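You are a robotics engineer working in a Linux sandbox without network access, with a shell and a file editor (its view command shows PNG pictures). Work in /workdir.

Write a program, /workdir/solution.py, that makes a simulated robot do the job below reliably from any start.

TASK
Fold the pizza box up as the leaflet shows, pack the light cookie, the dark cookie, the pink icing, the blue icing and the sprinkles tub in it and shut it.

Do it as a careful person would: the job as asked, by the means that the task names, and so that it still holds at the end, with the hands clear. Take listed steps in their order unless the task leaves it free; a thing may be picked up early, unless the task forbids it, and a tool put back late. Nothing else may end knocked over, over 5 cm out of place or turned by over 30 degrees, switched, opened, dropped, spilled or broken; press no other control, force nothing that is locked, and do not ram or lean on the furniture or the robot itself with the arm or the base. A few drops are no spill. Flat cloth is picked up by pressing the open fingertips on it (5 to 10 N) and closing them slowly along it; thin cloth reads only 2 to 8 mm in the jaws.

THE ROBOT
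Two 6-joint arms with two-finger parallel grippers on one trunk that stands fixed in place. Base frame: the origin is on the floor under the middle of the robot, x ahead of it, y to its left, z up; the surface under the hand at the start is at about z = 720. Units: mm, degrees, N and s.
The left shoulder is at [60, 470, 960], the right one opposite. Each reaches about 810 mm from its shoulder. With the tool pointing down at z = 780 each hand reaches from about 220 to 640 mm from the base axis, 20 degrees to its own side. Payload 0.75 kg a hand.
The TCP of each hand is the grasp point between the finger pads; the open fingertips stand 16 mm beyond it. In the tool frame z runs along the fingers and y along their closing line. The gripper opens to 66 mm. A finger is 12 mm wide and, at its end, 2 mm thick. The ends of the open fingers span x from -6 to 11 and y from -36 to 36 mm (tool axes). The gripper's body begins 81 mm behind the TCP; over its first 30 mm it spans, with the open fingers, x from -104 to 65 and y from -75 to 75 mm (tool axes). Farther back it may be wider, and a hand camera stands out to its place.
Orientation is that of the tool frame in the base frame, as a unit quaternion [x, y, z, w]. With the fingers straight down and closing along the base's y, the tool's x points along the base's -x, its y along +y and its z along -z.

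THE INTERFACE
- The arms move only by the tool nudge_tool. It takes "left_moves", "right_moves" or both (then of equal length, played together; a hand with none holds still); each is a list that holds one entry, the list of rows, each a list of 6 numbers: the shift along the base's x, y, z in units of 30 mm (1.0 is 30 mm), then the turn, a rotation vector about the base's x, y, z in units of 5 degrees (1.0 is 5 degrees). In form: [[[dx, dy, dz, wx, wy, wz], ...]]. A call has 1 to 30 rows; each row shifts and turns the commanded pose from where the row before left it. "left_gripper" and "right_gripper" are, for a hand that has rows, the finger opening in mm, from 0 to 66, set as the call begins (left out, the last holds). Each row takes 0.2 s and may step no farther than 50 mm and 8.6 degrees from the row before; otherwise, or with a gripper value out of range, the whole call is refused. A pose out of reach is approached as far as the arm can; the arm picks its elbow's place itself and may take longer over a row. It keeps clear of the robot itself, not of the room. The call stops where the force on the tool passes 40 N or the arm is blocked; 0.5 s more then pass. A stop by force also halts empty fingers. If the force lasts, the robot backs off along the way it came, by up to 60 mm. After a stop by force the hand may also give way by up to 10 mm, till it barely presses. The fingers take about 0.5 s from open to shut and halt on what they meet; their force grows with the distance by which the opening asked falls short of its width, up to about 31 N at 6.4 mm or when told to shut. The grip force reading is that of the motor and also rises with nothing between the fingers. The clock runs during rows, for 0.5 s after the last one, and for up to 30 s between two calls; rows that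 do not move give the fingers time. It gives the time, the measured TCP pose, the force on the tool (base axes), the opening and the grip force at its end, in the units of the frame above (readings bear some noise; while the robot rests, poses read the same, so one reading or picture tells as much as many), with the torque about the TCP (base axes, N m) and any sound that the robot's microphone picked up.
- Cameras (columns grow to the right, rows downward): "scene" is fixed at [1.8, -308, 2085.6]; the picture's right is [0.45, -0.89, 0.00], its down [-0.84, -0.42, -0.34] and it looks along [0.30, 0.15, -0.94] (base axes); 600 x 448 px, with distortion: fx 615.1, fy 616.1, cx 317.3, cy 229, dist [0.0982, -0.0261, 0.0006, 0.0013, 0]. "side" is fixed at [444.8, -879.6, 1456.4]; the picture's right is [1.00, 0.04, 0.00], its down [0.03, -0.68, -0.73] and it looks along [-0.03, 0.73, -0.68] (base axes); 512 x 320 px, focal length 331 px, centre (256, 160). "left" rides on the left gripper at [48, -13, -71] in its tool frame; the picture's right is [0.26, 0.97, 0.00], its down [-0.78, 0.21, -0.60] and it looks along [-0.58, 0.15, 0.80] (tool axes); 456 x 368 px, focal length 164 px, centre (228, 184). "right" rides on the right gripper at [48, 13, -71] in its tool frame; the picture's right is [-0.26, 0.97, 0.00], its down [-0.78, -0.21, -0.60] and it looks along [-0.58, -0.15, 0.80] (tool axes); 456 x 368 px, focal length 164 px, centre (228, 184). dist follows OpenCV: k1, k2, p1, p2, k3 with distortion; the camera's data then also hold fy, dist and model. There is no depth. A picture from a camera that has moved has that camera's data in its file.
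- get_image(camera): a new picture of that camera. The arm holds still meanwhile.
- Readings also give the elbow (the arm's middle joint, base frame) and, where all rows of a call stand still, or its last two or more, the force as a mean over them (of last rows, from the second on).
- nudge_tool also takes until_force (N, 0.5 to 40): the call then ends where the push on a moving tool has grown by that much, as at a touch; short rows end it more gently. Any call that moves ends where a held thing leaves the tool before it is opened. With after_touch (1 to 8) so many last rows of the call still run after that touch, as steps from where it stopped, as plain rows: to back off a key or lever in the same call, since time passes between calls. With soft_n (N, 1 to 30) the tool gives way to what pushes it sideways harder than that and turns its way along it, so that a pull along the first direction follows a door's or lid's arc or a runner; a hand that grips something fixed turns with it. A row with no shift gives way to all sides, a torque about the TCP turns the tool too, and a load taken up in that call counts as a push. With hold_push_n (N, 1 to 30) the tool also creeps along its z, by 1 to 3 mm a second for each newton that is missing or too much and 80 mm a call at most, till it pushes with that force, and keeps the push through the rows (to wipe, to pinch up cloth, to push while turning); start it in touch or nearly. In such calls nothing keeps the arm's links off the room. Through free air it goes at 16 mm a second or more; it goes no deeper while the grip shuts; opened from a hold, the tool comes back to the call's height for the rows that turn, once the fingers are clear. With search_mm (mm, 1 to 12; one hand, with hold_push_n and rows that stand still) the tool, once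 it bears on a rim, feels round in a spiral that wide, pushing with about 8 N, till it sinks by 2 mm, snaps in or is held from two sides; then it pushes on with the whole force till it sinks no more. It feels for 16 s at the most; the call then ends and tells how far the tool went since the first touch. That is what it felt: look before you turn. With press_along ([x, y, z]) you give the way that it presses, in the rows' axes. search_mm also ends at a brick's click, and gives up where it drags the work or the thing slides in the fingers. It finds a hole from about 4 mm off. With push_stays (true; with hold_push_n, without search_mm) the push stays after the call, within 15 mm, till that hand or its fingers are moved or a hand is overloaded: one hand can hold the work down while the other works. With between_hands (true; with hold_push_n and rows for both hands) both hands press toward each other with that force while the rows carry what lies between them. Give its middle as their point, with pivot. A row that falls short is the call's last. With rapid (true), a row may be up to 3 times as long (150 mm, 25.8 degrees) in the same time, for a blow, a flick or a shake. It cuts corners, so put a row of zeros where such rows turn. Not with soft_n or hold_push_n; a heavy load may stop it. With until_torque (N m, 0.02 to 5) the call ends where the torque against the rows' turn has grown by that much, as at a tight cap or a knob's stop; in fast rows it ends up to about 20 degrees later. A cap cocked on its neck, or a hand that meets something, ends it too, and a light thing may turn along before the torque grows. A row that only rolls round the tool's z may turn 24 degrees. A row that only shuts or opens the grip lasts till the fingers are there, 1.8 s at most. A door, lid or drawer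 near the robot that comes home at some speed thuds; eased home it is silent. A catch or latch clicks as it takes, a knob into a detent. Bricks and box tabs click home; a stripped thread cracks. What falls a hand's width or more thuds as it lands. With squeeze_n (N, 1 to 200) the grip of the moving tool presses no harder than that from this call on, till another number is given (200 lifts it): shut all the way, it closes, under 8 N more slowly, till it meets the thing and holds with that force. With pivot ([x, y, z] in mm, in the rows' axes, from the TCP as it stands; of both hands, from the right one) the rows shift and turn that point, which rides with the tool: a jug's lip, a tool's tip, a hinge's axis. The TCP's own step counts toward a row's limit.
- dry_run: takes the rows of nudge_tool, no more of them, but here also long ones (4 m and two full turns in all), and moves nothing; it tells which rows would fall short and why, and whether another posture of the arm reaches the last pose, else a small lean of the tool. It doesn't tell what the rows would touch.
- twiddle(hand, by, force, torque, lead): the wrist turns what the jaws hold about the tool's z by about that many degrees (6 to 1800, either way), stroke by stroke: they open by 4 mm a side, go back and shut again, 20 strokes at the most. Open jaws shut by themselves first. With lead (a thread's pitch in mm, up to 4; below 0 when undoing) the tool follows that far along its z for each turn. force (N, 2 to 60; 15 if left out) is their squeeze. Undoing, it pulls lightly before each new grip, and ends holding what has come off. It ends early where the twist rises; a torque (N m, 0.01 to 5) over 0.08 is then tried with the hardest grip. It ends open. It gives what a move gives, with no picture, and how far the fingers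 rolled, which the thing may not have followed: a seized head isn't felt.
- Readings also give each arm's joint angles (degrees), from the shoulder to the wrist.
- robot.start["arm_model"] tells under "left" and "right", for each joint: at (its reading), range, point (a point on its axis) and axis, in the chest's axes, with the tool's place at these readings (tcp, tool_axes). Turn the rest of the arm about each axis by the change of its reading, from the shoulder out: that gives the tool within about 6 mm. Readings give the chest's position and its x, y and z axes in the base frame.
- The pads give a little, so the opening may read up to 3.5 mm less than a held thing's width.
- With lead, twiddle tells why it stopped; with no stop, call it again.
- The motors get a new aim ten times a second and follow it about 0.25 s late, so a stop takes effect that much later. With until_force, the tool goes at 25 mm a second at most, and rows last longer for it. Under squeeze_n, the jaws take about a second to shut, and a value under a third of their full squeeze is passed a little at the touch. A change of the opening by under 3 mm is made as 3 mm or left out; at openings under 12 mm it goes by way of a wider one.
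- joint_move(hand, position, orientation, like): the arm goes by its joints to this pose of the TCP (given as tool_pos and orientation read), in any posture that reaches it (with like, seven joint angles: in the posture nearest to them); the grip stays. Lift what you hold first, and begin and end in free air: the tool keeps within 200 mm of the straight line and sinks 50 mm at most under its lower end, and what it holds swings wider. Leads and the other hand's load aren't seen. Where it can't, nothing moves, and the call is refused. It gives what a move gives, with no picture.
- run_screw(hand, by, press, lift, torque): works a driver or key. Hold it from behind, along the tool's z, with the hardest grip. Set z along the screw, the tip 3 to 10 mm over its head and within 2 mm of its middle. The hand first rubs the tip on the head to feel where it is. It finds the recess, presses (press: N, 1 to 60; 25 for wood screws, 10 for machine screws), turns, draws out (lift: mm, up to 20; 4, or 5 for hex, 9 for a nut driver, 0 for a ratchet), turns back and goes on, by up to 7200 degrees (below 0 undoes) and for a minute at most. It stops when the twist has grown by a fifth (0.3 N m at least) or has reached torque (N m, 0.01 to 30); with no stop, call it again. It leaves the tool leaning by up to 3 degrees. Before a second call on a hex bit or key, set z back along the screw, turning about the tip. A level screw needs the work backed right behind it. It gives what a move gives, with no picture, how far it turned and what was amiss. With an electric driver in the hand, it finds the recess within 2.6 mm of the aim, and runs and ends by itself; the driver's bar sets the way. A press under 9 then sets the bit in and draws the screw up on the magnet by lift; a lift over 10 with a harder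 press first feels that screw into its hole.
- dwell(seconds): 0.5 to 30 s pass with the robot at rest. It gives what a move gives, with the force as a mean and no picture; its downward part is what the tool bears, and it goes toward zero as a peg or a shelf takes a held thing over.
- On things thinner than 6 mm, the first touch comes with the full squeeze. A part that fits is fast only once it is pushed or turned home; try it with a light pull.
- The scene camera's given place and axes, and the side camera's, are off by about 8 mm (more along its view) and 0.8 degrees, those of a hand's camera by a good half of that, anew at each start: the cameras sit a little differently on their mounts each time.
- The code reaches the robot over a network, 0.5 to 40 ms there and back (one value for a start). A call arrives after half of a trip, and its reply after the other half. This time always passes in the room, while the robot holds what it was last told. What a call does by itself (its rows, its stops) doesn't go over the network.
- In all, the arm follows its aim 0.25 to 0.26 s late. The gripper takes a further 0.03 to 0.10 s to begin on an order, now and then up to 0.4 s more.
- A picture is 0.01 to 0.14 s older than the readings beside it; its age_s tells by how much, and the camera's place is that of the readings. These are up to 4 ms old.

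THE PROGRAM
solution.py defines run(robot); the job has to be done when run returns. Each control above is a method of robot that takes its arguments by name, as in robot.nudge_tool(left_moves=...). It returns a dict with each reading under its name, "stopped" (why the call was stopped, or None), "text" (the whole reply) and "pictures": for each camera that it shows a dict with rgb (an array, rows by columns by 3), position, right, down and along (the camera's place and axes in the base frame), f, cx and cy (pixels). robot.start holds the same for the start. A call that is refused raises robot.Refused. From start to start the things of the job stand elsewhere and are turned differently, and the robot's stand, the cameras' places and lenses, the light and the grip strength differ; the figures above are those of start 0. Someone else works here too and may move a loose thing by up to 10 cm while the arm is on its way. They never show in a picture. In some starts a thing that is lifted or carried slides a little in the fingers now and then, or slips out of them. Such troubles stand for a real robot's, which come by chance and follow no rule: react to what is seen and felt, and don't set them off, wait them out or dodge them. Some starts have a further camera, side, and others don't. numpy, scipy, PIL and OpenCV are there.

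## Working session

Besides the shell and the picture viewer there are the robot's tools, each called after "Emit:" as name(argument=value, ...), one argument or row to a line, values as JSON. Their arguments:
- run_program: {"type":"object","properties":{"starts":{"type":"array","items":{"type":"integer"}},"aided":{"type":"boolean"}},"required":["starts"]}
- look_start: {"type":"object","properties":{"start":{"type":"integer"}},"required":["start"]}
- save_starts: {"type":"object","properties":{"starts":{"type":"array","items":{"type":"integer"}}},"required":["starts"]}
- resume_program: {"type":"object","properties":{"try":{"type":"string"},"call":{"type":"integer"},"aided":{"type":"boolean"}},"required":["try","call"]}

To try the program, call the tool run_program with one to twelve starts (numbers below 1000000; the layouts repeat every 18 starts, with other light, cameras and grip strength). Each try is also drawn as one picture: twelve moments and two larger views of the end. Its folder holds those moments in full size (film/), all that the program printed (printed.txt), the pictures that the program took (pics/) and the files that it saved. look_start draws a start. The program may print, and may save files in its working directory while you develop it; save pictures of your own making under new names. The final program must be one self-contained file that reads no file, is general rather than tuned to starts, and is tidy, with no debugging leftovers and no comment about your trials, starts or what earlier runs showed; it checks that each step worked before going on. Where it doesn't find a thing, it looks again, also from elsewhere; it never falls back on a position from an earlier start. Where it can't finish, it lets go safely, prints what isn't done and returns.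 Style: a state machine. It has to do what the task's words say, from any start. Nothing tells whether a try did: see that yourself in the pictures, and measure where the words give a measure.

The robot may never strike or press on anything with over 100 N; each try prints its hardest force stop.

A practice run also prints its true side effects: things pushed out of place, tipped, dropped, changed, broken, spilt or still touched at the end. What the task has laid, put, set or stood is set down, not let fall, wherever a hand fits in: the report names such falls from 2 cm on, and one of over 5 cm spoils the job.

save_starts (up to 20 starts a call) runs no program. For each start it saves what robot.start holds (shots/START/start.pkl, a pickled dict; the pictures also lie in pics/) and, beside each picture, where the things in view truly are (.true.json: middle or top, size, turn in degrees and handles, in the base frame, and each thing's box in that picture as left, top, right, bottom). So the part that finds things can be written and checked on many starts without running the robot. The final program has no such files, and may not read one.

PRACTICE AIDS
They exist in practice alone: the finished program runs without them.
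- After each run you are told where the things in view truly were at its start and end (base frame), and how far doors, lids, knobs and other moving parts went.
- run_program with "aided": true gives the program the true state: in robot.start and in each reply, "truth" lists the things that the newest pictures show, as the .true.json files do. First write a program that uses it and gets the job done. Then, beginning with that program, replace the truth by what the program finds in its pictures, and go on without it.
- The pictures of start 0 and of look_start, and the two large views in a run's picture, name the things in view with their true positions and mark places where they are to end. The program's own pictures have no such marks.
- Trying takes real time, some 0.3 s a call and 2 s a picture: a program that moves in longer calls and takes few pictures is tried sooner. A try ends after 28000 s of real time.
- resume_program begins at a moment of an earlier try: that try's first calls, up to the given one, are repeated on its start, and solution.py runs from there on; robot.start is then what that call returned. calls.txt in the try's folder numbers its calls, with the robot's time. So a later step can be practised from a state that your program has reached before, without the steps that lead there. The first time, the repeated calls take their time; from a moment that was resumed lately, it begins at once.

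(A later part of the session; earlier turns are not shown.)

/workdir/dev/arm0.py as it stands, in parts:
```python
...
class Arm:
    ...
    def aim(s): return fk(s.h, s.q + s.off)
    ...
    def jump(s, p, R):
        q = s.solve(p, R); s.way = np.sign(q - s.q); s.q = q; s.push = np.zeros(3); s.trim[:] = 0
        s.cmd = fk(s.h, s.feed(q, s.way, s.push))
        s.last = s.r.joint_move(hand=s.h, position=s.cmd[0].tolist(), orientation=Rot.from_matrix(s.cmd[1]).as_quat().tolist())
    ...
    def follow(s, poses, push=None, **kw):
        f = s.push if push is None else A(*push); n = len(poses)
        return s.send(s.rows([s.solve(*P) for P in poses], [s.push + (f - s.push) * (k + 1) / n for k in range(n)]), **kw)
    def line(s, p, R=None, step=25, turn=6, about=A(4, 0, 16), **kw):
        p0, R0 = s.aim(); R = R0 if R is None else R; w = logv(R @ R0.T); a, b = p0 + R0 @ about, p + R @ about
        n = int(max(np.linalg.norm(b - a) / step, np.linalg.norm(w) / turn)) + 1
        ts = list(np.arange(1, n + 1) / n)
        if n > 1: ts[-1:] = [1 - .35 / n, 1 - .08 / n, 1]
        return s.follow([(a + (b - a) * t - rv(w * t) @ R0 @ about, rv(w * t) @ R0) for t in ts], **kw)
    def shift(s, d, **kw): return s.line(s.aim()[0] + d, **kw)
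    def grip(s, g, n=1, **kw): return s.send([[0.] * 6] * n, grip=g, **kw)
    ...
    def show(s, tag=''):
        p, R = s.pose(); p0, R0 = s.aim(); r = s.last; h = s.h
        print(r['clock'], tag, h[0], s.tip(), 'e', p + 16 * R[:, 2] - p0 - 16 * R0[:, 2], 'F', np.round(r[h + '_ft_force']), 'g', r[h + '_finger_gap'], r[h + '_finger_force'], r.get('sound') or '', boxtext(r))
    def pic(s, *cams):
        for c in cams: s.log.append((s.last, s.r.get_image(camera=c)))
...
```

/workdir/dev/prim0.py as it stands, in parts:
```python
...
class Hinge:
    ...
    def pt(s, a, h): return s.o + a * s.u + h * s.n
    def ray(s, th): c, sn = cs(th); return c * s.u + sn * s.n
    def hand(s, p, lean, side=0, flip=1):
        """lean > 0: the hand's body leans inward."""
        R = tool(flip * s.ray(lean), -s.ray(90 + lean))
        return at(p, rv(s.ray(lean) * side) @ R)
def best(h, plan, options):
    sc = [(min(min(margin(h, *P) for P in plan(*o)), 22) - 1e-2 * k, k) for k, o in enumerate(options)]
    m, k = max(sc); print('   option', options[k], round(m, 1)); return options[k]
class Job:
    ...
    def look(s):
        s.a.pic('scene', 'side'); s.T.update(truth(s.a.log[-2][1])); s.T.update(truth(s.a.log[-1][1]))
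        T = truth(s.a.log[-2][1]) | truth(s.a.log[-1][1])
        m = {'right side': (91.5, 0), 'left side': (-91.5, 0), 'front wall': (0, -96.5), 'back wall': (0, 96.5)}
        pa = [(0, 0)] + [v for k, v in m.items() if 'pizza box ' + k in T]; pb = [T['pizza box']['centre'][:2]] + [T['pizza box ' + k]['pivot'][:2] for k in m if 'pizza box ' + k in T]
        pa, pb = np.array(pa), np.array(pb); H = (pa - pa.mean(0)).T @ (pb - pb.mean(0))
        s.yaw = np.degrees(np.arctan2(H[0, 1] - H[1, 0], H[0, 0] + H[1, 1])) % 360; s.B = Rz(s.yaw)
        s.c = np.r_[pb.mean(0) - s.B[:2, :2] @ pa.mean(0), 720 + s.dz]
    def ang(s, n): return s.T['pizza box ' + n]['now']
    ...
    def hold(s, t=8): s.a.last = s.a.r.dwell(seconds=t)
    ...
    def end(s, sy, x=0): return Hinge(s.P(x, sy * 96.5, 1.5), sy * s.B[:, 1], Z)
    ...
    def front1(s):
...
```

```bash
cd /workdir; cat dev/prim0.py; cat dev/e6.py; cat dev/p.sh dev/c.sh dev/z.py
```

```text
def cs(a): return np.cos(np.radians(a)), np.sin(np.radians(a))
class Hinge:
    """o: point on the axis, u: direction of the unfolded flap, n: direction it folds toward."""
    def __init__(s, o, u, n): s.o, s.u, s.n = o, u, n; s.e = np.cross(u, n)
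    def pt(s, a, h): return s.o + a * s.u + h * s.n
    def ray(s, th): c, sn = cs(th); return c * s.u + sn * s.n
    def hand(s, p, lean, side=0, flip=1):
        """lean > 0: the hand's body leans inward."""
        R = tool(flip * s.ray(lean), -s.ray(90 + lean))
        return at(p, rv(s.ray(lean) * side) @ R)
def best(h, plan, options):
    sc = [(min(min(margin(h, *P) for P in plan(*o)), 22) - 1e-2 * k, k) for k, o in enumerate(options)]
    m, k = max(sc); print('   option', options[k], round(m, 1)); return options[k]
class Job:
    def __init__(s, robot):
        s.a = Arm(robot, 'right', OFF13['right']); s.b = Arm(robot, 'left', OFF13['left']); s.dz = 2.8; s.T = {}
    def look(s):
        s.a.pic('scene', 'side'); s.T.update(truth(s.a.log[-2][1])); s.T.update(truth(s.a.log[-1][1]))
        T = truth(s.a.log[-2][1]) | truth(s.a.log[-1][1])
        m = {'right side': (91.5, 0), 'left side': (-91.5, 0), 'front wall': (0, -96.5), 'back wall': (0, 96.5)}
        pa = [(0, 0)] + [v for k, v in m.items() if 'pizza box ' + k in T]; pb = [T['pizza box']['centre'][:2]] + [T['pizza box ' + k]['pivot'][:2] for k in m if 'pizza box ' + k in T]
        pa, pb = np.array(pa), np.array(pb); H = (pa - pa.mean(0)).T @ (pb - pb.mean(0))
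        s.yaw = np.degrees(np.arctan2(H[0, 1] - H[1, 0], H[0, 0] + H[1, 1])) % 360; s.B = Rz(s.yaw)
        s.c = np.r_[pb.mean(0) - s.B[:2, :2] @ pa.mean(0), 720 + s.dz]
    def ang(s, n): return s.T['pizza box ' + n]['now']
    def P(s, *v): return s.c + s.B @ A(*v)
    def goto(s, P, up=70, arm=None):
        a = arm or s.a
        a.jump(P[0] + up * Z, P[1])
    def side(s, sg, y): return Hinge(s.P(sg * 91.5, y, 1.5), sg * s.B[:, 0], Z)
    def pinch(s, H, flip, side=10):
        a = s.a; a.grip(56, squeeze_n=200)
        def P(t, h, x=21): return H.hand(H.pt(x, h), t, side, flip)
        s.goto(P(-2, 0))
        for t in (-2, -1, -3):
            a.line(*P(t, 6), push=0 * Z); a.settle()
            a.line(*P(t, 0), push=-7 * Z)
            a.grip(34, 5, squeeze_n=12); a.show('pinch')
            if 40 < a.last['right_finger_gap'] < 44: break
            a.grip(56, 2, squeeze_n=200)
        a.line(*P(0, -1.5, 23)); a.grip(0, 3, squeeze_n=200); a.show('pinched')
    def carry(s, c, yaw):
        a = s.a; p, R = a.aim(); c0, y0 = s.c.copy(), s.yaw; c = np.r_[c, c0[2]]
        n = int(max(np.linalg.norm(c - c0) / 15, abs(yaw - y0) / 3)) + 2
        a.follow([(c0 + (c - c0) * t + Rz((yaw - y0) * t) @ (p - c0), Rz((yaw - y0) * t) @ R) for t in np.arange(1, n + 1) / n], push=0 * Z)
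        s.c, s.yaw, s.B = c, yaw, Rz(yaw); a.show('carried')
    def fetch(s, c, yaw):
        a = s.a; s.look()
        def plan(sg, flip):
            H = s.side(sg, 116); p, R = H.hand(H.pt(22, 0), 0, 0, flip); D = Rz(yaw - s.yaw)
            return [(p, R), (np.r_[c, s.c[2]] + D @ (p - s.c), D @ R)] + ([(A(0, 0, 0), R)] if p[0] < 270 else [])
        sg, flip = best('right', plan, [(-1, 1), (-1, -1), (1, 1), (1, -1)])
        s.pinch(s.side(sg, 116), flip); a.shift(1 * Z, push=0 * Z); s.carry(c, yaw)
        a.grip(47, 3, squeeze_n=200); a.shift(60 * Z)
    def hold(s, t=8): s.a.last = s.a.r.dwell(seconds=t)
    def raise_side(s, sg, y=-118):
        a = s.a; s.look(); H = s.side(sg, y)
        def P(t, side, flip, a=23): return H.hand(H.o + a * H.ray(t) - 1.0 * H.ray(90 + t), t, side, flip)
        side, flip = best('right', lambda b, f: [P(t, b, f) for t in range(0, 47, 3)], [(b, f) for b in (10, -10) for f in (1, -1)])
        s.pinch(H, flip, side)
        for k in range(3):
            if k: a.grip(0, 4, squeeze_n=200 if k == 1 else 12)
            a.follow([P(t, side, flip) for t in range(4, 47, 3)], push=-2 * Z); s.hold(); a.show('46')
            a.grip(47, 2, squeeze_n=200)
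            a.follow([P(t, side, flip, 25) for t in range(42, -1, -6)], push=-3 * Z)
        a.show('back'); a.shift(70 * Z, push=0 * Z); a.show('up')
    def stand_side(s, sg, over, l0=-12):
        a = s.a; s.look(); H = s.side(sg, 0); d = 27
        def plan(side, flip): return [H.hand(H.o + 6 * H.u + d * H.ray(90 + t), t, side, flip) for t in np.linspace(l0, over, 14)]
        side, flip = best('right', plan, [(b, f) for b in (0, 12, -12, 22, -22) for f in (1, -1)])
        Ps = plan(side, flip); a.grip(60, squeeze_n=200)
        P0 = H.hand(H.pt(12, 14), l0, side, flip)
        s.goto(P0); a.line(*P0)
        a.grip(30, 2); a.show('30'); a.line(*Ps[0], grip=0); a.grip(0, 2); a.show('shut'); a.grip(7, 2); a.grip(0, 2)
        a.follow(Ps[1:], push=-2 * Z); s.hold(10); a.show('over'); a.pic('right', 'side')
        a.follow(Ps[::-1][:-2], push=0 * Z)
        a.grip(30, 3); a.shift(80 * Z); a.show('up')
    def ear(s, sg, sy, top=145, bias=0, push=13):
        a = s.a; s.look(); o = s.P(sg * 91.5, sy * 93.3, 0); H = Hinge(o, sy * s.B[:, 1], -sg * s.B[:, 0])
        def P(t, flip, z=20):
            p = o + 38 * H.ray(t) + z * Z; R = tool(flip * H.ray(90 + t), -Z)
            to = unit((s.c - p) * A(1, 1, 0))
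            return at(p, rv(np.cross(Z, to) * bias) @ R)
        flip, = best('right', lambda f: [P(t, f) for t in range(0, top + 1, 10)], [(1,), (-1,)])
        a.grip(30); s.goto(P(0, flip)); a.line(*P(0, flip)); a.grip(0, 3)
        a.follow([P(0, flip)], push=-push * Z)
        a.follow([P(t, flip) for t in np.linspace(0, top, 26)]); a.show(top)
        s.hold()
        a.follow([P(t, flip) for t in np.linspace(top, 85, 9)]); a.grip(30, 2); a.shift(70 * Z, push=0 * Z); a.show('up')
    def move_box(s, c, yaw, sg=-1):
        a = s.a; s.look(); H = s.side(sg, 0)
        def plan(f):
            p, R = H.hand(H.pt(1, 18), 0, 0, f); D = Rz(yaw - s.yaw)
            return [(p, R), (np.r_[c, s.c[2]] + D @ (p - s.c), D @ R)]
        f, = best('right', plan, [(1,), (-1,)]); P = plan(f)[0]
        a.grip(30); s.goto(P); a.line(*P); a.grip(0, 3); a.shift(2 * Z); s.carry(c, yaw); a.grip(30, 2); a.shift(70 * Z)
    def end(s, sy, x=0): return Hinge(s.P(x, sy * 96.5, 1.5), sy * s.B[:, 1], Z)
    def tip_over(s, sy, top=50, x=53):
        a = s.a; s.look(); H = s.end(sy, x)
        def P(t, f): return H.hand(H.o - 3.2 * H.ray(t) + 19 * H.ray(90 + t), t, 0, f)
        f, = best('right', lambda f: [P(-t, f) for t in range(0, top + 1, 5)], [(1,), (-1,)])
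        a.grip(30); s.goto(P(0, f)); a.line(*P(0, f)); a.grip(0, 3); a.follow([P(0, f)], push=-9 * Z)
        a.follow([P(-t, f) for t in np.linspace(0, top, 14)]); s.hold(); a.show('tipped'); a.pic('side', 'scene')
        a.follow([P(-t, f) for t in np.linspace(top, 0, 14)]); a.grip(20, 2); a.shift(80 * Z, push=0 * Z); a.show('up')
    def front1(s):
        a = s.a; s.look(); H = s.end(-1)
        def P(t, f, r=33): return H.hand(H.o + r * H.ray(90 + t), t, 0, f)
        f, = best('right', lambda f: [P(t, f) for t in range(-55, 60, 5)], [(1,), (-1,)]); s.f = f
        a.grip(40); p, R = H.hand(H.pt(29, 19), -55, 0, f); back = 85 * H.ray(27)
        a.jump(p + back + 60 * Z, R); a.line(p + back, R); a.pic('side'); a.line(p, R); a.show('under'); a.pic('side')
        a.grip(0, 3); a.show('shut')
        a.follow([P(t, f) for t in np.linspace(-55, 0, 14)], push=-3 * Z); s.hold(); a.show('front up'); a.pic('side')
        a.follow([P(t, f) for t in np.linspace(0, -36, 8)], push=0 * Z); a.grip(20, 2); a.show('free')
def run(robot):
    s = Job(robot); a = s.a
    s.move_box((400, -390), 175); s.tip_over(-1); s.front1()
#!/bin/bash
cd /workdir; D=$(ls -d runs/* | tail -1); echo $D; sed -E 's/ F \[[^]]*\]//; s/  +/ /g' $D/printed.txt | cut -c1-220 | tail -n ${1:-200}
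#!/bin/bash
# usage: c.sh run t0 t1
awk -v a=$2 -v b=$3 '$2>=a && $2<=b {printf "%s:%s:%s ", $1, $2, substr($4,1,3)}' /workdir/runs/$1*/calls.txt; echo
import cv2,glob,numpy as np,sys,re
# usage: z.py regex n cols x0 x1 y0 y1 scale [run]
rx,n,cols,x0,x1,y0,y1,sc=sys.argv[1],*map(int,sys.argv[2:8]),float(sys.argv[8])
D=sorted(glob.glob('/workdir/runs/'+(sys.argv[9] if len(sys.argv)>9 else '')+'*'))[-1]
fs=[f for f in sorted(glob.glob(D+'/pics/*.png')) if re.search(rx,f.split('/')[-1])][-n:]
ims=[]
for f in fs:
    im=cv2.resize(cv2.imread(f)[y0:y1,x0:x1],(int((x1-x0)*sc),int((y1-y0)*sc)),interpolation=cv2.INTER_CUBIC); cv2.putText(im,f.split('/')[-1][:-4],(3,14),0,.5,(0,255,255),1); ims.append(im)
while len(ims)%cols: ims.append(ims[0]*0)
cv2.imwrite('/workdir/tmp/a.png',np.vstack([np.hstack(ims[i:i+cols]) for i in range(0,len(ims),cols)]))
```

Emit:
resume_program(
  try="026_start13",
  call=151,
  aided=true,
)

```text
start 13: the program crashed; ended at 355 s after 27 calls; force stops 0; side effects: none; picture: runs/027_start13/film.png
truly, at the start (base frame, mm): pizza box middle [358.0, -161.0, 721.0], turned -180.0 degrees; light cookie middle [331.0, 256.0, 732.0], turned -92.0 degrees; pizza box inside top [358.0, -163.0, 723.0], turned -180.0 degrees; dark cookie middle [341.0, 179.0, 732.0], turned -72.0 degrees; pink icing middle [418.0, 253.0, 735.0], turned -92.0 degrees; blue icing middle [426.0, 176.0, 735.0], turned -92.0 degrees; sprinkles tub middle [500.0, 212.0, 735.0], turned -92.0 degrees; pizza box right front ear middle [242.0, -39.0, 721.0], turned to -0.0 degrees (shut 90.0, open 0.0); pizza box front wall middle [358.0, -40.0, 721.0], turned to -0.0 degrees (shut 90.0, open 0.0); pizza box wall top middle [358.0, -13.0, 721.0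], turned to -0.0 degrees (shut 90.0, open 0.0); pizza box inner wall middle [358.0, 14.0, 721.0], turned to 0.0 degrees (shut 90.0, open 0.0); pizza box right side middle [243.0, -162.0, 721.0], turned to 0.0 degrees (shut 90.0, open 0.0); teal party tray middle [412.0, 215.0, 725.0], turned -92.0 degrees; pizza box left front ear middle [473.0, -38.0, 721.0], turned to -0.0 degrees (shut 90.0, open 0.0); pizza box left side middle [474.0, -161.0, 721.0], turned to 0.0 degrees (shut 90.0, open 0.0); pizza box right back ear middle [243.0, -282.0, 721.0], turned to 0.0 degrees (shut 90.0, open 0.0)
truly, at the end (base frame, mm): pizza box middle [399.0, -387.0, 722.0], turned 173.0 degrees; light cookie middle [331.0, 256.0, 732.0], turned -92.0 degrees; pizza box inside top [399.0, -389.0, 723.0], turned 173.0 degrees; dark cookie middle [341.0, 179.0, 732.0], turned -72.0 degrees; pink icing middle [418.0, 253.0, 735.0], turned -92.0 degrees; blue icing middle [426.0, 176.0, 735.0], turned -92.0 degrees; sprinkles tub middle [500.0, 212.0, 735.0], turned -92.0 degrees; pizza box right front ear middle [346.0, -285.0, 748.0], turned to 86.3 degrees (shut 90.0, open 0.0); pizza box wall top middle [416.0, -245.0, 744.0], turned to 0.8 degrees (shut 90.0, open 0.0); pizza box front wall middle [413.0, -270.0, 732.0], turned to 25.4 degrees (shut 90.0, open 0.0); pizza box inner wall middle [419.0, -221.0, 756.0], turned to 0.4 degrees (shut 90.0, open 0.0); pizza box right side middle [306.0, -376.0, 746.0], turned to 85.5 degrees (shut 90.0, open 0.0); pizza box left front ear middle [476.0, -298.0, 749.0], turned to 80.5 degrees (shut 90.0, open 0.0); pizza box left side middle [493.0, -398.0, 745.0], turned to 82.4 degrees (shut 90.0, open 0.0); pizza box right back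 ear middle [321.0, -475.0, 748.0], turned to 83.0 degrees (shut 90.0, open 0.0); pizza box left back ear middle [456.0, -498.0, 749.0], turned to 67.3 degrees (shut 90.0, open 0.0)
truly, parts that move: pizza box right front ear turns from 90 (shut) to 0 (open) degrees: -0 at the start, -1.9 to 145.6 on the way, 86.3 at the end; pizza box front wall turns from 90 (shut) to 0 (open) degrees: -0 at the start, -0 to 48.7 on the way, 25.4 at the end; pizza box wall top turns from 90 (shut) to 0 (open) degrees: -0 at the start, -0 to 0.9 on the way, 0.8 at the end; pizza box inner wall turns from 90 (shut) to 0 (open) degrees: 0 at the start, 0 to 0.5 on the way, 0.4 at the end; pizza box right side turns from 90 (shut) to 0 (open) degrees: 0 at the start, 0 to 91.7 on the way, 85.5 at the end; pizza box left front ear turns from 90 (shut) to 0 (open) degrees: -0 at the start, -7 to 137.7 on the way, 80.5 at the end; pizza box left side turns from 90 (shut) to 0 (open) degrees: 0 at the start, 0 to 90.3 on the way, 82.4 at the end; pizza box right back ear turns from 90 (shut) to 0 (open) degrees: 0 at the start, -2.7 to 143.5 on the way, 83 at the end
restored /workdir/runs/026_start13/state.pkl 316.6
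   option (1,) 22.0
325.1 carried r [ 492.6 -397.   745.1] e [0.4 1.1 0.8] F [17.  4. -8.] g 1.9 33.1  | [402.0, -386.0, 724.0] 174.0 t1 ls=88.3 lbe=67.3 lfe=78.0 fw=0.6 rbe=83.0 wt=0.9 rs=85.4 rfe=85.5
   option (-1,) 14.7
347.9 tipped r [ 361.3 -271.2  737.9] e [ 1.  1. -1.] F [-5. -7.  8.] g 1.9 33.0  | [405.0, -353.0, 794.0] 174.0 t49 rfe=88.6 fw=48.7 wt=0.8 rs=85.4 lfe=80.5 ls=82.4 rbe=83.0 bw=-2.5
354.1 up r [ 360.9 -287.8  823.9] e [2.2 0.  0.6] F [ 2.  0. -8.] g 19.7 0.1  | [399.0, -387.0, 722.0] 173.0 t0 rfe=86.3 wt=0.8 fw=25.4 rs=85.5 lfe=80.5 ls=82.4 rbe=83.0 lbe=67.3
   option (1,) 4.1
Traceback (most recent call last):
  File "solution.py", line 259, in run
    s.move_box((400, -390), 175); s.tip_over(-1); s.front1()
                                                  ~~~~~~~~^^
  File "solution.py", line 253, in front1
    a.jump(p + back + 60 * Z, R); a.line(p + back, R); a.pic('side'); a.line(p, R); a.show('under'); a.pic('side')
    ~~~~~~^^^^^^^^^^^^^^^^^^^^^^
  File "solution.py", line 136, in g
    r = f(s, *a, **k)
  File "solution.py", line 62, in jump
    q = s.solve(p, R); s.way = np.sign(q - s.q); s.q = q; s.push = np.zeros(3); s.trim[:] = 0
  File "solution.py", line 59, in solve
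    assert margin(s.h, p, R) > -3, (p, ik(s.h, p, R))
           ^^^^^^^^^^^^^^^^^^^^^^
AssertionError: (array([ 428.2, -174.6,  851.1]), array([ 49.8,  70.3,  27.3, -34.4, 127. ,  46.8]))
```

```bash
cd /workdir; ls runs/027_start13 runs/027_start13/pics | head -40; cat runs/027_start13/calls.txt | tail -30 | cut -c1-100; ls start0 start0/pics; cat dev/cam0.py dev/fit0.py
```

```text
runs/027_start13:
calls.txt
film
film.png
pics
printed.txt
solution.py
state.pkl

runs/027_start13/pics:
187_scene.json
187_scene.png
188_side.json
188_side.png
197_scene.json
197_scene.png
198_side.json
198_side.png
207_side.json
207_side.png
208_scene.json
208_scene.png
212_scene.json
212_scene.png
213_side.json
213_side.png
149 314.0 s nudge_tool
150 315.1 s nudge_tool
151 316.6 s nudge_tool
152 316.6 s get_image
153 316.7 s get_image
154 317.4 s nudge_tool
155 319.2 s joint_move
156 320.7 s nudge_tool
157 322.1 s nudge_tool
158 322.8 s nudge_tool
159 325.1 s nudge_tool
160 326.2 s nudge_tool
161 327.8 s nudge_tool
162 327.8 s get_image
163 327.8 s get_image
164 328.6 s nudge_tool
165 332.4 s joint_move
166 334.0 s nudge_tool
167 335.3 s nudge_tool
168 336.0 s nudge_tool
169 339.4 s nudge_tool
170 347.9 s dwell
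171 347.9 s get_image
172 347.9 s get_image
173 351.3 s nudge_tool
174 352.4 s nudge_tool
175 354.1 s nudge_tool
176 354.2 s get_image
177 354.2 s get_image
178 355.1 s nudge_tool
start0:
pics

start0/pics:
000_left.json
000_left.png
000_right.json
000_right.png
000_scene.json
000_scene.png
000_side.json
000_side.png
import numpy as np, json, cv2
from scipy.spatial.transform import Rotation as Rot
np.set_printoptions(suppress=True, precision=2, linewidth=200)
def load(f):
    d=json.load(open(f.replace('.png','.json'))); d['rgb']=cv2.imread(f)[:,:,::-1].copy(); return d
def camR(d):
    R=np.array([d['right'],d['down'],d['along']],float).T
    u,s,vt=np.linalg.svd(R); return u@vt
def proj(d,P,R=None,t=None):
    R=camR(d) if R is None else R; t=np.array(d['position']) if t is None else t
    c=(P-t)@R; x=c[...,0]/c[...,2]; y=c[...,1]/c[...,2]
    if 'dist' in d:
        k1,k2,p1,p2,k3=d['dist']; r2=x*x+y*y; g=1+k1*r2+k2*r2*r2+k3*r2**3
        x,y=x*g+2*p1*x*y+p2*(r2+2*x*x),y*g+p1*(r2+2*y*y)+2*p2*x*y
    return np.stack([d['f']*x+d['cx'],d.get('fy',d['f'])*y+d['cy']],-1)
import sys; sys.path.insert(0,'dev')
from cam0 import *
import pickle, glob
from scipy.ndimage import map_coordinates
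A=lambda *a: np.array(a,float)
def rv(*v): return Rot.from_rotvec(np.radians(np.ravel(v))).as_matrix()
def logv(R): return np.degrees(Rot.from_matrix(R).as_rotvec())
HALF=np.array([(0,-199),(33,-199),(33,-202),(66,-202),(66,-199),(86,-199),(88,-151.3),(94.5,-151.3),(94.5,-155),(126,-155),(137,-137),(137,-95),(139.5,-95),(139.5,95),(137,95),(137,131),(126,149),(94.5,149),(88,149),(100,158),(113,173),(125,195),(125,306),(86.5,320),(86.5,327),(80,327),(68,368),(0,368)],float)
def samples(half=HALF,step=6):
    P=[];T=[];K=[];I=[]
    for sg in (1,-1):
        h=half*[sg,1]
        for i in range(len(h)-1):
            a,b=h[i],h[i+1]; L=np.linalg.norm(b-a)
            if L<11: continue
            n=max(2,int(L/step)); t=(b-a)/L
            for s in np.linspace(3,L-3,n): P.append(a+t*s); T.append(sg*A(t[1],-t[0])); K.append(0); I.append(i)
        for j,(a,b) in enumerate([((33,-91.5),(66,-91.5)),((93,-140),(93,-100)),((93,100),(93,140))]):
            a=A(*a)*[sg,1]; b=A(*b)*[sg,1]; L=np.linalg.norm(b-a); t=(b-a)/L
            for s in np.linspace(0,L,7): P.append(a+t*s); T.append(sg*A(t[1],-t[0])); K.append(1); I.append(100+j)
        for j,(a,b) in enumerate([((90,-85),(90,85)),((5,95),(85,95)),((5,145),(85,145)),((85,155),(85,315)),((5,327),(75,327))]):
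            a=A(*a)*[sg,1]; b=A(*b)*[sg,1]; L=np.linalg.norm(b-a); t=(b-a)/L
            for s in np.linspace(0,L,int(L/8)): P.append(a+t*s); T.append(sg*A(t[1],-t[0])); K.append(2); I.append(200+j)
    z=np.zeros((len(P),1)); return np.c_[P,z],np.c_[T,z],np.array(K),np.array(I)
def truepose(st):
    T={}
    for f in glob.glob(f'shots/{st}/pics/*.true.json'):
        for t in json.load(open(f))['things']:
            if t['name'].startswith('pizza'): T[t['name'][10:]]=t
    m={'':(0,0),'right side':(115.6,0),'left side':(-115.6,0),'front wall':(0,-120.7),'wall top':(0,-148),'inner wall':(0,-174.9),'back wall':(0,120.7),'right front ear':(115.4,-122.4),'left front ear':(-115.4,-122.4),'right back ear':(115.3,120.5),'left back ear':(-115.3,120.5)}
    a=np.array([m[k] for k in m if k in T and 'centre' in T[k]]); b=np.array([T[k]['centre'][:2] for k in m if k in T and 'centre' in T[k]])
    H=(a-a.mean(0)).T@(b-b.mean(0)); th=np.arctan2(H[0,1]-H[1,0],H[0,0]+H[1,1]); R=rv(0,0,np.degrees(th))
    return np.r_[b.mean(0)-R[:2,:2]@a.mean(0),723],R
def pnp(d,c,Rb,R0=None,t0=None,S=None,draw=None,ranges=(24,24,12,6,3,2,2)):
    P,N,K,I=S or samples(); P=P@Rb.T+c; N=N@Rb.T
    R=camR(d) if R0 is None else R0; t=A(*d['position']) if t0 is None else t0
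    g=d['rgb'].astype(np.float32).min(2); H,W=g.shape
    dark=cv2.dilate(cv2.erode((d['rgb'].max(2)<75).astype(np.uint8),np.ones((5,5))),np.ones((11,11)))
    gs=np.log(cv2.GaussianBlur(g,(0,0),0.8)+20)
    Rg,tg=R.copy(),t.copy(); xs=np.zeros(6)
    for rg in ranges:
        dep=(P-t)@R[:,2]; u=proj(d,P,R,t); tn=proj(d,P+np.cross(N,[0,0,1]),R,t)-u; n=np.c_[-tn[:,1],tn[:,0]]; n/=np.linalg.norm(n,axis=1)[:,None]
        o=((proj(d,P+N,R,t)-u)*n).sum(1); n*=np.sign(o)[:,None]; ppm=np.abs(o)
        s=np.arange(-rg-3,rg+3.1,0.5); q=u[:,None]+n[:,None]*s[None,:,None]-0.5
        pr=map_coordinates(gs,[q[...,1],q[...,0]],order=1,mode='nearest'); dk=map_coordinates(dark,[q[...,1],q[...,0]],order=0,cval=1)
        e=np.where((K==0)[:,None],pr[:,4:-8]-pr[:,8:-4],(pr[:,:-12]+pr[:,12:])/2-pr[:,6:-6]); e[dk[:,6:-6]>0]=0
        e=np.minimum(e,0.15)*np.exp(-0.5*(s[6:-6]/rg)**2)+e*0.05 if rg>3 else e
        j=np.clip(e.argmax(1),1,e.shape[1]-2); ar=np.arange(len(j)); a,b,cc=e[ar,j-1],e[ar,j],e[ar,j+1]
        off=s[6:-6][j]+0.5*np.clip(0.5*(a-cc)/np.minimum(a-2*b+cc,-1e-6),-1,1)
        ok=(dep>20)&(b>np.where(K==2,0.025,0.07))&(ppm>0.15)&((K==0)|(rg<=6))&(dk[ar,j+6]==0)
        tgt=u+n*off[:,None]
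        if ok.sum()<10: return None
        def pose(x): return rv(x[3:])@Rg, tg+x[:3]+(rv(x[3:])-np.eye(3))@(-Rg[:,2]*100)
        def f(x): return ((proj(d,P[ok],*pose(x))-tgt[ok])*n[ok]).sum(1)
        for it in range(5):
            r=f(xs); J=np.stack([(f(xs+0.01*np.eye(6)[k])-r)/0.01 for k in range(6)],1)
            sc=max(0.4,rg/4*0.7**it); w=1/(1+(r/sc)**2)/sc**2
            Pr=np.diag([1/8.**2]*3+[1/4.**2]*3)*(5 if rg>6 else 1)
            Hs=J.T@(J*w[:,None])+Pr; xs=xs-np.linalg.solve(Hs,J.T@(w*r)+Pr@xs)
        R,t=pose(xs)
    r=f(xs)
    if draw:
        im=cv2.resize(d['rgb'][:,:,::-1],None,fx=2,fy=2)
        for p,k,dd in zip(proj(d,P,R,t),ok,dep):
            if dd>20 and abs(p).max()<2000: cv2.circle(im,tuple(int(x) for x in p*2),1,(0,255,0) if k else (0,0,255),-1)
        cv2.imwrite(draw,im)
    return dict(R=R,t=t,n=int((abs(r)<1).sum()),tot=int(ok.sum()),rms=np.sqrt(np.mean(r[abs(r)<1]**2)),cov=np.linalg.inv(Hs),r=r/ppm[ok],I=I[ok],rp=r,ppm=ppm[ok])
```

View /workdir/runs/027_start13/film.png

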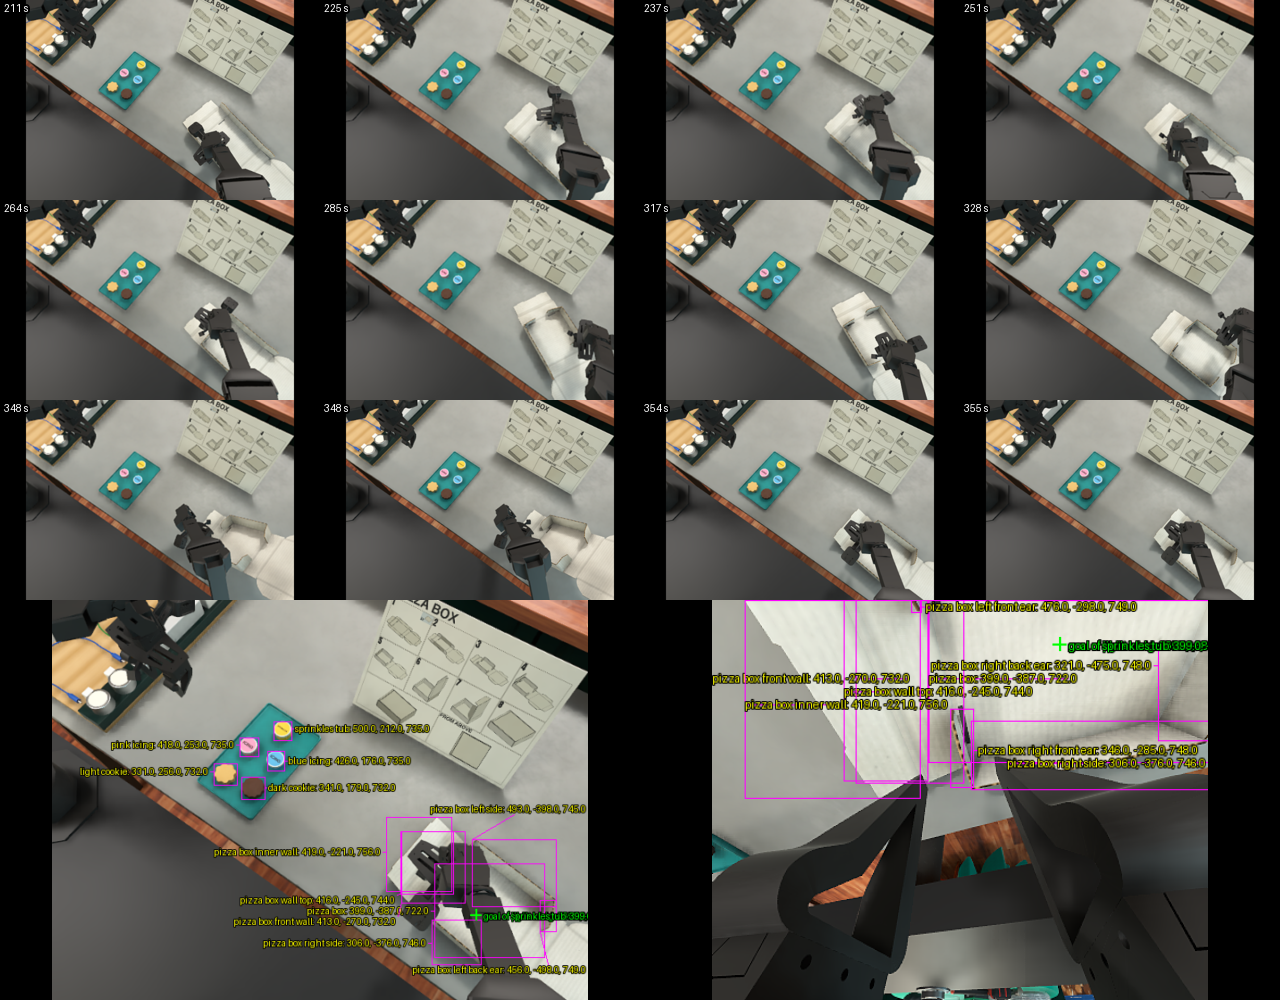

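```bash
cd /workdir; python3 - <<'E'
s=open('dev/prim0.py').read()
s=s[:s.index('    def front1(s):')]
s+='''    def front1(s):
        a = s.a; s.look(); H = s.end(-1)
        def plan(b, f):
            p, R = H.hand(H.pt(29, 19), -55, b, f); back = 75 * H.ray(27) + 75 * (R[:, 2] @ H.e) * -H.e
            return [(p + back + 30 * Z, R), (p + back, R), (p, R)] + [H.hand(H.o + 33 * H.ray(90 + t), t, b, f) for t in np.linspace(-55, 0, 14)]
        Ps = plan(*best('right', plan, [(b, f) for b in (0, 12, -12, 22, -22, 30, -30) for f in (1, -1)]))
        a.grip(40); a.jump(*Ps[0]); a.line(*Ps[1]); a.pic('side'); a.line(*Ps[2]); a.show('under'); a.pic('side')
        a.grip(0, 3); a.show('shut')
        a.follow(Ps[3:], push=-3 * Z); s.hold(); a.show('front up'); a.pic('side')
        a.follow(Ps[:6:-1], push=0 * Z); a.grip(20, 2); a.show('free'); a.shift(-80 * a.aim()[1][:, 2]); a.show('out')
    def chain(s, H, th, fold, r, off=0):
        return H.o + 48.2 * H.ray(th) + 6.6 * H.ray(th + fold / 2) + r * H.ray(th + fold) + off * H.ray(th + fold - 90)
    def front2(s, r=32, over=15, last=150):
        a = s.a; s.look(); H = s.end(-1); t0 = s.ang('front wall')
        def plan(b, f):
            P0 = H.hand(s.chain(H, t0, 0, r), t0 - 90, b, f)
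            one = [H.hand(s.chain(H, t0 + (90 - t0) * u, 65 * u, r) - over * u * H.u, (t0 - 90) * (1 - u) + 65 * u, b, f) for u in np.linspace(0, 1, 28)]
            return [(P0[0] - 45 * P0[1][:, 2], P0[1])] + one
        b, f = best('right', plan, [(b, f) for b in (0, 12, -12, 22, -22, 30, -30) for f in (1, -1)]); Ps = plan(b, f)
        a.grip(34); a.jump(*Ps[0]); a.line(*Ps[1]); a.grip(0, 3); a.show('shut')
        a.follow(Ps[2:8], push=-9 * Z); a.show('a'); a.follow(Ps[8:18]); a.show('b'); a.follow(Ps[18:]); a.show('c'); a.pic('side', 'right')
        def O(fold, lean, gap):
            p, R = H.hand(s.chain(H, 90, fold, r, 1.5) - over * H.u, lean, b, f); return p - f * R[:, 1] * gap / 2, R
        for fold, lean, gap in ((75, 60, 10), (88, 55, 17), (100, 48, 24), (112, 40, 30), (125, 30, 30), (138, 22, 30), (last, 15, 30)):
            a.line(*O(fold, lean, gap), grip=gap, turn=3, push=-6 * Z); a.show(fold); a.pic('right')
        s.hold(); a.show('held'); a.pic('side')
        a.follow([O(fo, 15, 30) for fo in np.linspace(last, 90, 7)], push=0 * Z); a.shift(50 * Z); a.show('up'); a.pic('side', 'right')
'''
open('dev/prim0.py','w').write(s)
E
cat > dev/e7.py <<'E'
def run(robot):
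    s = Job(robot); a = s.a
    s.front1(); s.front2()
E
cat > dev/mk.sh <<'E'
#!/bin/bash
cd /workdir; cat dev/arm0.py dev/dbg.py dev/prim0.py dev/$1.py > solution.py
E
chmod +x dev/mk.sh; dev/mk.sh e7
```

```text
(no output)
```

Emit:
resume_program(
  try="027_start13",
  call=175,
  aided=true,
)

```text
start 13: the program ran to its end; ended at 415 s after 46 calls; force stops 0; side effects: none; picture: runs/028_start13/film.png
truly, at the start (base frame, mm): pizza box middle [358.0, -161.0, 721.0], turned -180.0 degrees; light cookie middle [331.0, 256.0, 732.0], turned -92.0 degrees; pizza box inside top [358.0, -163.0, 723.0], turned -180.0 degrees; dark cookie middle [341.0, 179.0, 732.0], turned -72.0 degrees; pink icing middle [418.0, 253.0, 735.0], turned -92.0 degrees; blue icing middle [426.0, 176.0, 735.0], turned -92.0 degrees; sprinkles tub middle [500.0, 212.0, 735.0], turned -92.0 degrees; pizza box right front ear middle [242.0, -39.0, 721.0], turned to -0.0 degrees (shut 90.0, open 0.0); pizza box front wall middle [358.0, -40.0, 721.0], turned to -0.0 degrees (shut 90.0, open 0.0); pizza box wall top middle [358.0, -13.0, 721.0], turned to -0.0 degrees (shut 90.0, open 0.0); pizza box inner wall middle [358.0, 14.0, 721.0], turned to 0.0 degrees (shut 90.0, open 0.0); pizza box right side middle [243.0, -162.0, 721.0], turned to 0.0 degrees (shut 90.0, open 0.0); teal party tray middle [412.0, 215.0, 725.0], turned -92.0 degrees; pizza box left front ear middle [473.0, -38.0, 721.0], turned to -0.0 degrees (shut 90.0, open 0.0); pizza box left side middle [474.0, -161.0, 721.0], turned to 0.0 degrees (shut 90.0, open 0.0); pizza box right back ear middle [243.0, -282.0, 721.0], turned to 0.0 degrees (shut 90.0, open 0.0)
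truly, at the end (base frame, mm): pizza box middle [404.0, -394.0, 722.0], turned 173.0 degrees; light cookie middle [331.0, 256.0, 732.0], turned -92.0 degrees; pizza box inside top [403.0, -396.0, 723.0], turned 173.0 degrees; dark cookie middle [341.0, 179.0, 732.0], turned -72.0 degrees; pink icing middle [418.0, 253.0, 735.0], turned -92.0 degrees; blue icing middle [426.0, 176.0, 735.0], turned -92.0 degrees; sprinkles tub middle [500.0, 212.0, 735.0], turned -92.0 degrees; pizza box inner wall middle [416.0, -286.0, 785.0], turned to 18.4 degrees (shut 90.0, open 0.0); pizza box wall top middle [418.0, -271.0, 763.0], turned to 57.3 degrees (shut 90.0, open 0.0); pizza box front wall middle [416.0, -284.0, 741.0], turned to 52.4 degrees (shut 90.0, open 0.0); pizza box left front ear middle [479.0, -306.0, 748.0], turned to 83.8 degrees (shut 90.0, open 0.0); pizza box right front ear middle [351.0, -293.0, 748.0], turned to 86.3 degrees (shut 90.0, open 0.0); pizza box left side middle [496.0, -405.0, 746.0], turned to 85.4 degrees (shut 90.0, open 0.0); pizza box right side middle [311.0, -384.0, 746.0], turned to 85.5 degrees (shut 90.0, open 0.0); pizza box right back ear middle [326.0, -483.0, 747.0], turned to 82.9 degrees (shut 90.0, open 0.0); pizza box left back ear middle [460.0, -505.0, 747.0], turned to 67.3 degrees (shut 90.0, open 0.0)
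truly, parts that move: pizza box right front ear turns from 90 (shut) to 0 (open) degrees: -0 at the start, -0 to 105.5 on the way, 86.3 at the end; pizza box front wall turns from 90 (shut) to 0 (open) degrees: -0 at the start, -0 to 91.6 on the way, 52.4 at the end; pizza box wall top turns from 90 (shut) to 0 (open) degrees: -0 at the start, -2 to 98.3 on the way, 57.3 at the end; pizza box inner wall turns from 90 (shut) to 0 (open) degrees: 0 at the start, -1.7 to 36.9 on the way, 18.4 at the end; pizza box right side turns from 90 (shut) to 0 (open) degrees: 0 at the start, 0 to 90.4 on the way, 85.5 at the end; pizza box left front ear turns from 90 (shut) to 0 (open) degrees: -0 at the start, -0 to 99.2 on the way, 83.8 at the end; pizza box left side turns from 90 (shut) to 0 (open) degrees: 0 at the start, 0 to 90 on the way, 85.4 at the end; pizza box right back ear turns from 90 (shut) to 0 (open) degrees: 0 at the start, 0 to 83 on the way, 82.9 at the end
7.3
   option (0, 1) 16.5
385.2 shut r [ 419.4 -237.4  792.2] e [ 1.7 -0.2  0.7] F [ 9. 10. -0.] g 1.9 33.2  | [402.0, -389.0, 722.0] 174.0 t0 fw=51.6 lfe=81.4 rfe=86.2 ls=80.9 rs=85.0 rbe=82.9 lbe=67.3
386.9 a r [ 415.7 -257.3  802.5] e [ 0.3  2.1 -0.2] F [13. 12. -1.] g 1.9 33.0  | [401.0, -389.0, 722.0] 174.0 t0 iw=6.4 wt=6.1 fw=60.9 lfe=82.8 rfe=86.1 ls=80.6 rs=85.0 rbe=82.9 lbe=67.3
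389.5 b r [ 411.1 -300.3  808.4] e [-0.1 -0.3  1.6] F [12.  4.  0.] g 1.9 33.1  | [401.0, -389.0, 721.0] 174.0 t0 iw=13.8 wt=13.6 fw=84.0 lfe=88.3 rfe=88.7 ls=80.6 rs=84.8 rbe=82.9 lbe=67.3
392.2 c r [ 407.3 -338.5  790.5] e [ 0.2  0.5 -1.1] F [-10.   5.  11.] g 1.9 33.4  | [399.0, -400.0, 721.0] 174.0 t0 iw=14.9 wt=48.4 fw=91.6 lfe=98.6 rfe=105.4 ls=81.0 rs=84.3 rbe=82.9 lbe=67.3
393.6 75 r [ 406.7 -342.3  785.1] e [0.1 1.2 2. ] F [10. -2. -5.] g 10.6 2.5  | [399.0, -401.0, 721.0] 174.0 t0 iw=14.1 wt=52.1 fw=91.5 lfe=98.9 rfe=104.3 ls=81.7 rs=84.2 rbe=82.9 lbe=67.3
395.0 88 r [ 405.9 -347.5  775.2] e [-0.2  0.4  2.3] F [ 9. -2. -4.] g 18.2 2.6  | [399.0, -402.0, 721.0] 174.0 t0 iw=16.2 wt=61.3 fw=91.2 lfe=99.1 rfe=100.0 ls=83.8 rs=84.1 rbe=82.9 lbe=67.3
396.5 100 r [ 405.7 -351.7  765.1] e [-0.1 -0.3  1.4] F [10. -3. -3.] g 24.7 2.1  | [399.0, -402.0, 721.0] 174.0 t0 iw=17.5 wt=72.9 fw=90.8 lfe=98.1 rfe=98.2 ls=86.4 rs=86.4 rbe=82.9 lbe=67.3
398.1 112 r [ 405.7 -354.2  757.3] e [ 0.1 -0.6  1.4] F [10. -2. -5.] g 30.2 1.5  | [400.0, -401.0, 721.0] 174.0 t0 iw=16.9 wt=83.9 fw=90.7 lfe=96.8 rfe=97.0 ls=89.0 rs=89.0 rbe=82.9 lbe=67.3
399.9 125 r [ 406.5 -353.4  752.2] e [ 0.8 -1.1  1.3] F [-4. -3. -4.] g 30.0 0.0  | [400.0, -400.0, 721.0] 174.0 t0 iw=15.4 wt=96.9 fw=90.4 lfe=89.9 rfe=93.1 ls=90.0 rs=90.4 rbe=82.9 lbe=67.3
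401.4 138 r [ 408.3 -350.4  748.6] e [ 2.3 -1.3  2.2] F [-5. -4. -1.] g 29.8 0.6  | [401.0, -398.0, 721.0] 174.0 t0 iw=24.9 wt=98.2 fw=90.5 lfe=90.0 rfe=92.0 ls=90.0 rs=90.4 rbe=82.9 lbe=67.3
403.0 150 r [ 409.6 -345.3  745.5] e [ 3.1 -0.7  2.2] F [-8. -4. 10.] g 29.5 0.1  | [402.0, -396.0, 721.0] 174.0 t0 iw=36.9 wt=98.3 fw=90.5 lfe=90.0 rfe=90.8 ls=90.0 rs=90.4 rbe=82.9 lbe=67.3
411.6 held r [ 411.5 -343.9  745.9] e [5.  0.7 2.6] F [-7. -4.  6.] g 29.8 0.1  | [404.0, -394.0, 721.0] 173.0 t0 iw=36.5 wt=97.7 fw=90.5 lfe=90.0 rfe=90.0 ls=90.0 rs=90.4 rbe=82.9 lbe=67.3
415.1 up r [ 406.6 -357.9  823.4] e [ 1.5 -0.4 -1.4] F [ -1.  -1. -10.] g 29.8 0.1  | [404.0, -394.0, 722.0] 173.0 t0 iw=18.4 wt=57.3 fw=52.4 lfe=83.8 rfe=86.3 ls=85.4 rs=85.5 rbe=82.9 lbe=67.3
```

```bash
cd /workdir; dev/p.sh 40 | head -12; python3 dev/z.py 'right' 9 3 0 456 0 368 0.9; cp tmp/a.png tmp/b.png; python3 dev/z.py 'side' 8 4 150 350 60 260 1.6; ls runs/028*/pics | grep png | tr '\n' ' '
```

```text
runs/028_start13
restored /workdir/runs/027_start13/state.pkl 354.1
 option (-30, -1) 9.2
359.9 under r [ 413. -263.4 743.9] e [-0.8 -1.1 0.6] g 39.8 0.0 | [399.0, -387.0, 722.0] 173.0 t0 wt=0.8 fw=25.4 rfe=86.3 lfe=80.5 rs=85.5 ls=82.4 rbe=83.0 lbe=67.3
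361.3 shut r [ 413.3 -263.9 744.1] e [-0.4 -1.6 0.8] g 1.9 32.7 | [399.0, -389.0, 722.0] 173.0 t0 wt=-1.7 fw=34.9 iw=-1.2 rfe=86.1 lfe=80.5 rs=85.4 ls=82.4 rbe=82.9 lbe=67.3
373.4 front up r [ 409.7 -291.6 759.8] e [-0.6 -0.5 2.5] g 1.9 33.5 | [403.0, -387.0, 722.0] 174.0 t0 wt=-2.0 fw=90.2 iw=-1.5 rfe=89.7 lfe=89.7 rs=85.0 ls=80.9 rbe=82.9 lbe=67.3
377.1 free r [ 412.1 -269.6 750.8] e [-0.6 1.3 0.5] g 19.7 0.2 | [402.0, -388.0, 722.0] 174.0 t0 wt=-1.5 fw=50.8 iw=-1.5 rfe=86.2 lfe=81.4 rs=85.0 ls=80.9 rbe=82.9 lbe=67.3
378.8 out r [ 378.4 -223.4 806.3] e [0.3 0.3 1.5] g 19.7 0.2 | [402.0, -388.0, 722.0] 174.0 t0 iw=-1.5 wt=-1.5 rfe=86.2 fw=50.8 lfe=81.4 rs=85.0 ls=80.9 rbe=82.9 lbe=67.3
 option (0, 1) 16.5
385.2 shut r [ 419.4 -237.4 792.2] e [ 1.7 -0.2 0.7] g 1.9 33.2 | [402.0, -389.0, 722.0] 174.0 t0 fw=51.6 lfe=81.4 rfe=86.2 ls=80.9 rs=85.0 rbe=82.9 lbe=67.3
386.9 a r [ 415.7 -257.3 802.5] e [ 0.3 2.1 -0.2] g 1.9 33.0 | [401.0, -389.0, 722.0] 174.0 t0 iw=6.4 wt=6.1 fw=60.9 lfe=82.8 rfe=86.1 ls=80.6 rs=85.0 rbe=82.9 lbe=67.3
389.5 b r [ 411.1 -300.3 808.4] e [-0.1 -0.3 1.6] g 1.9 33.1 | [401.0, -389.0, 721.0] 174.0 t0 iw=13.8 wt=13.6 fw=84.0 lfe=88.3 rfe=88.7 ls=80.6 rs=84.8 rbe=82.9 lbe=67.3
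215_scene.png 216_side.png 220_side.png 222_side.png 227_side.png 231_scene.png 232_side.png 240_side.png 241_right.png 243_right.png 245_right.png 247_right.png 249_right.png 252_right.png 254_right.png 256_right.png 258_side.png 261_side.png 262_right.png 
```

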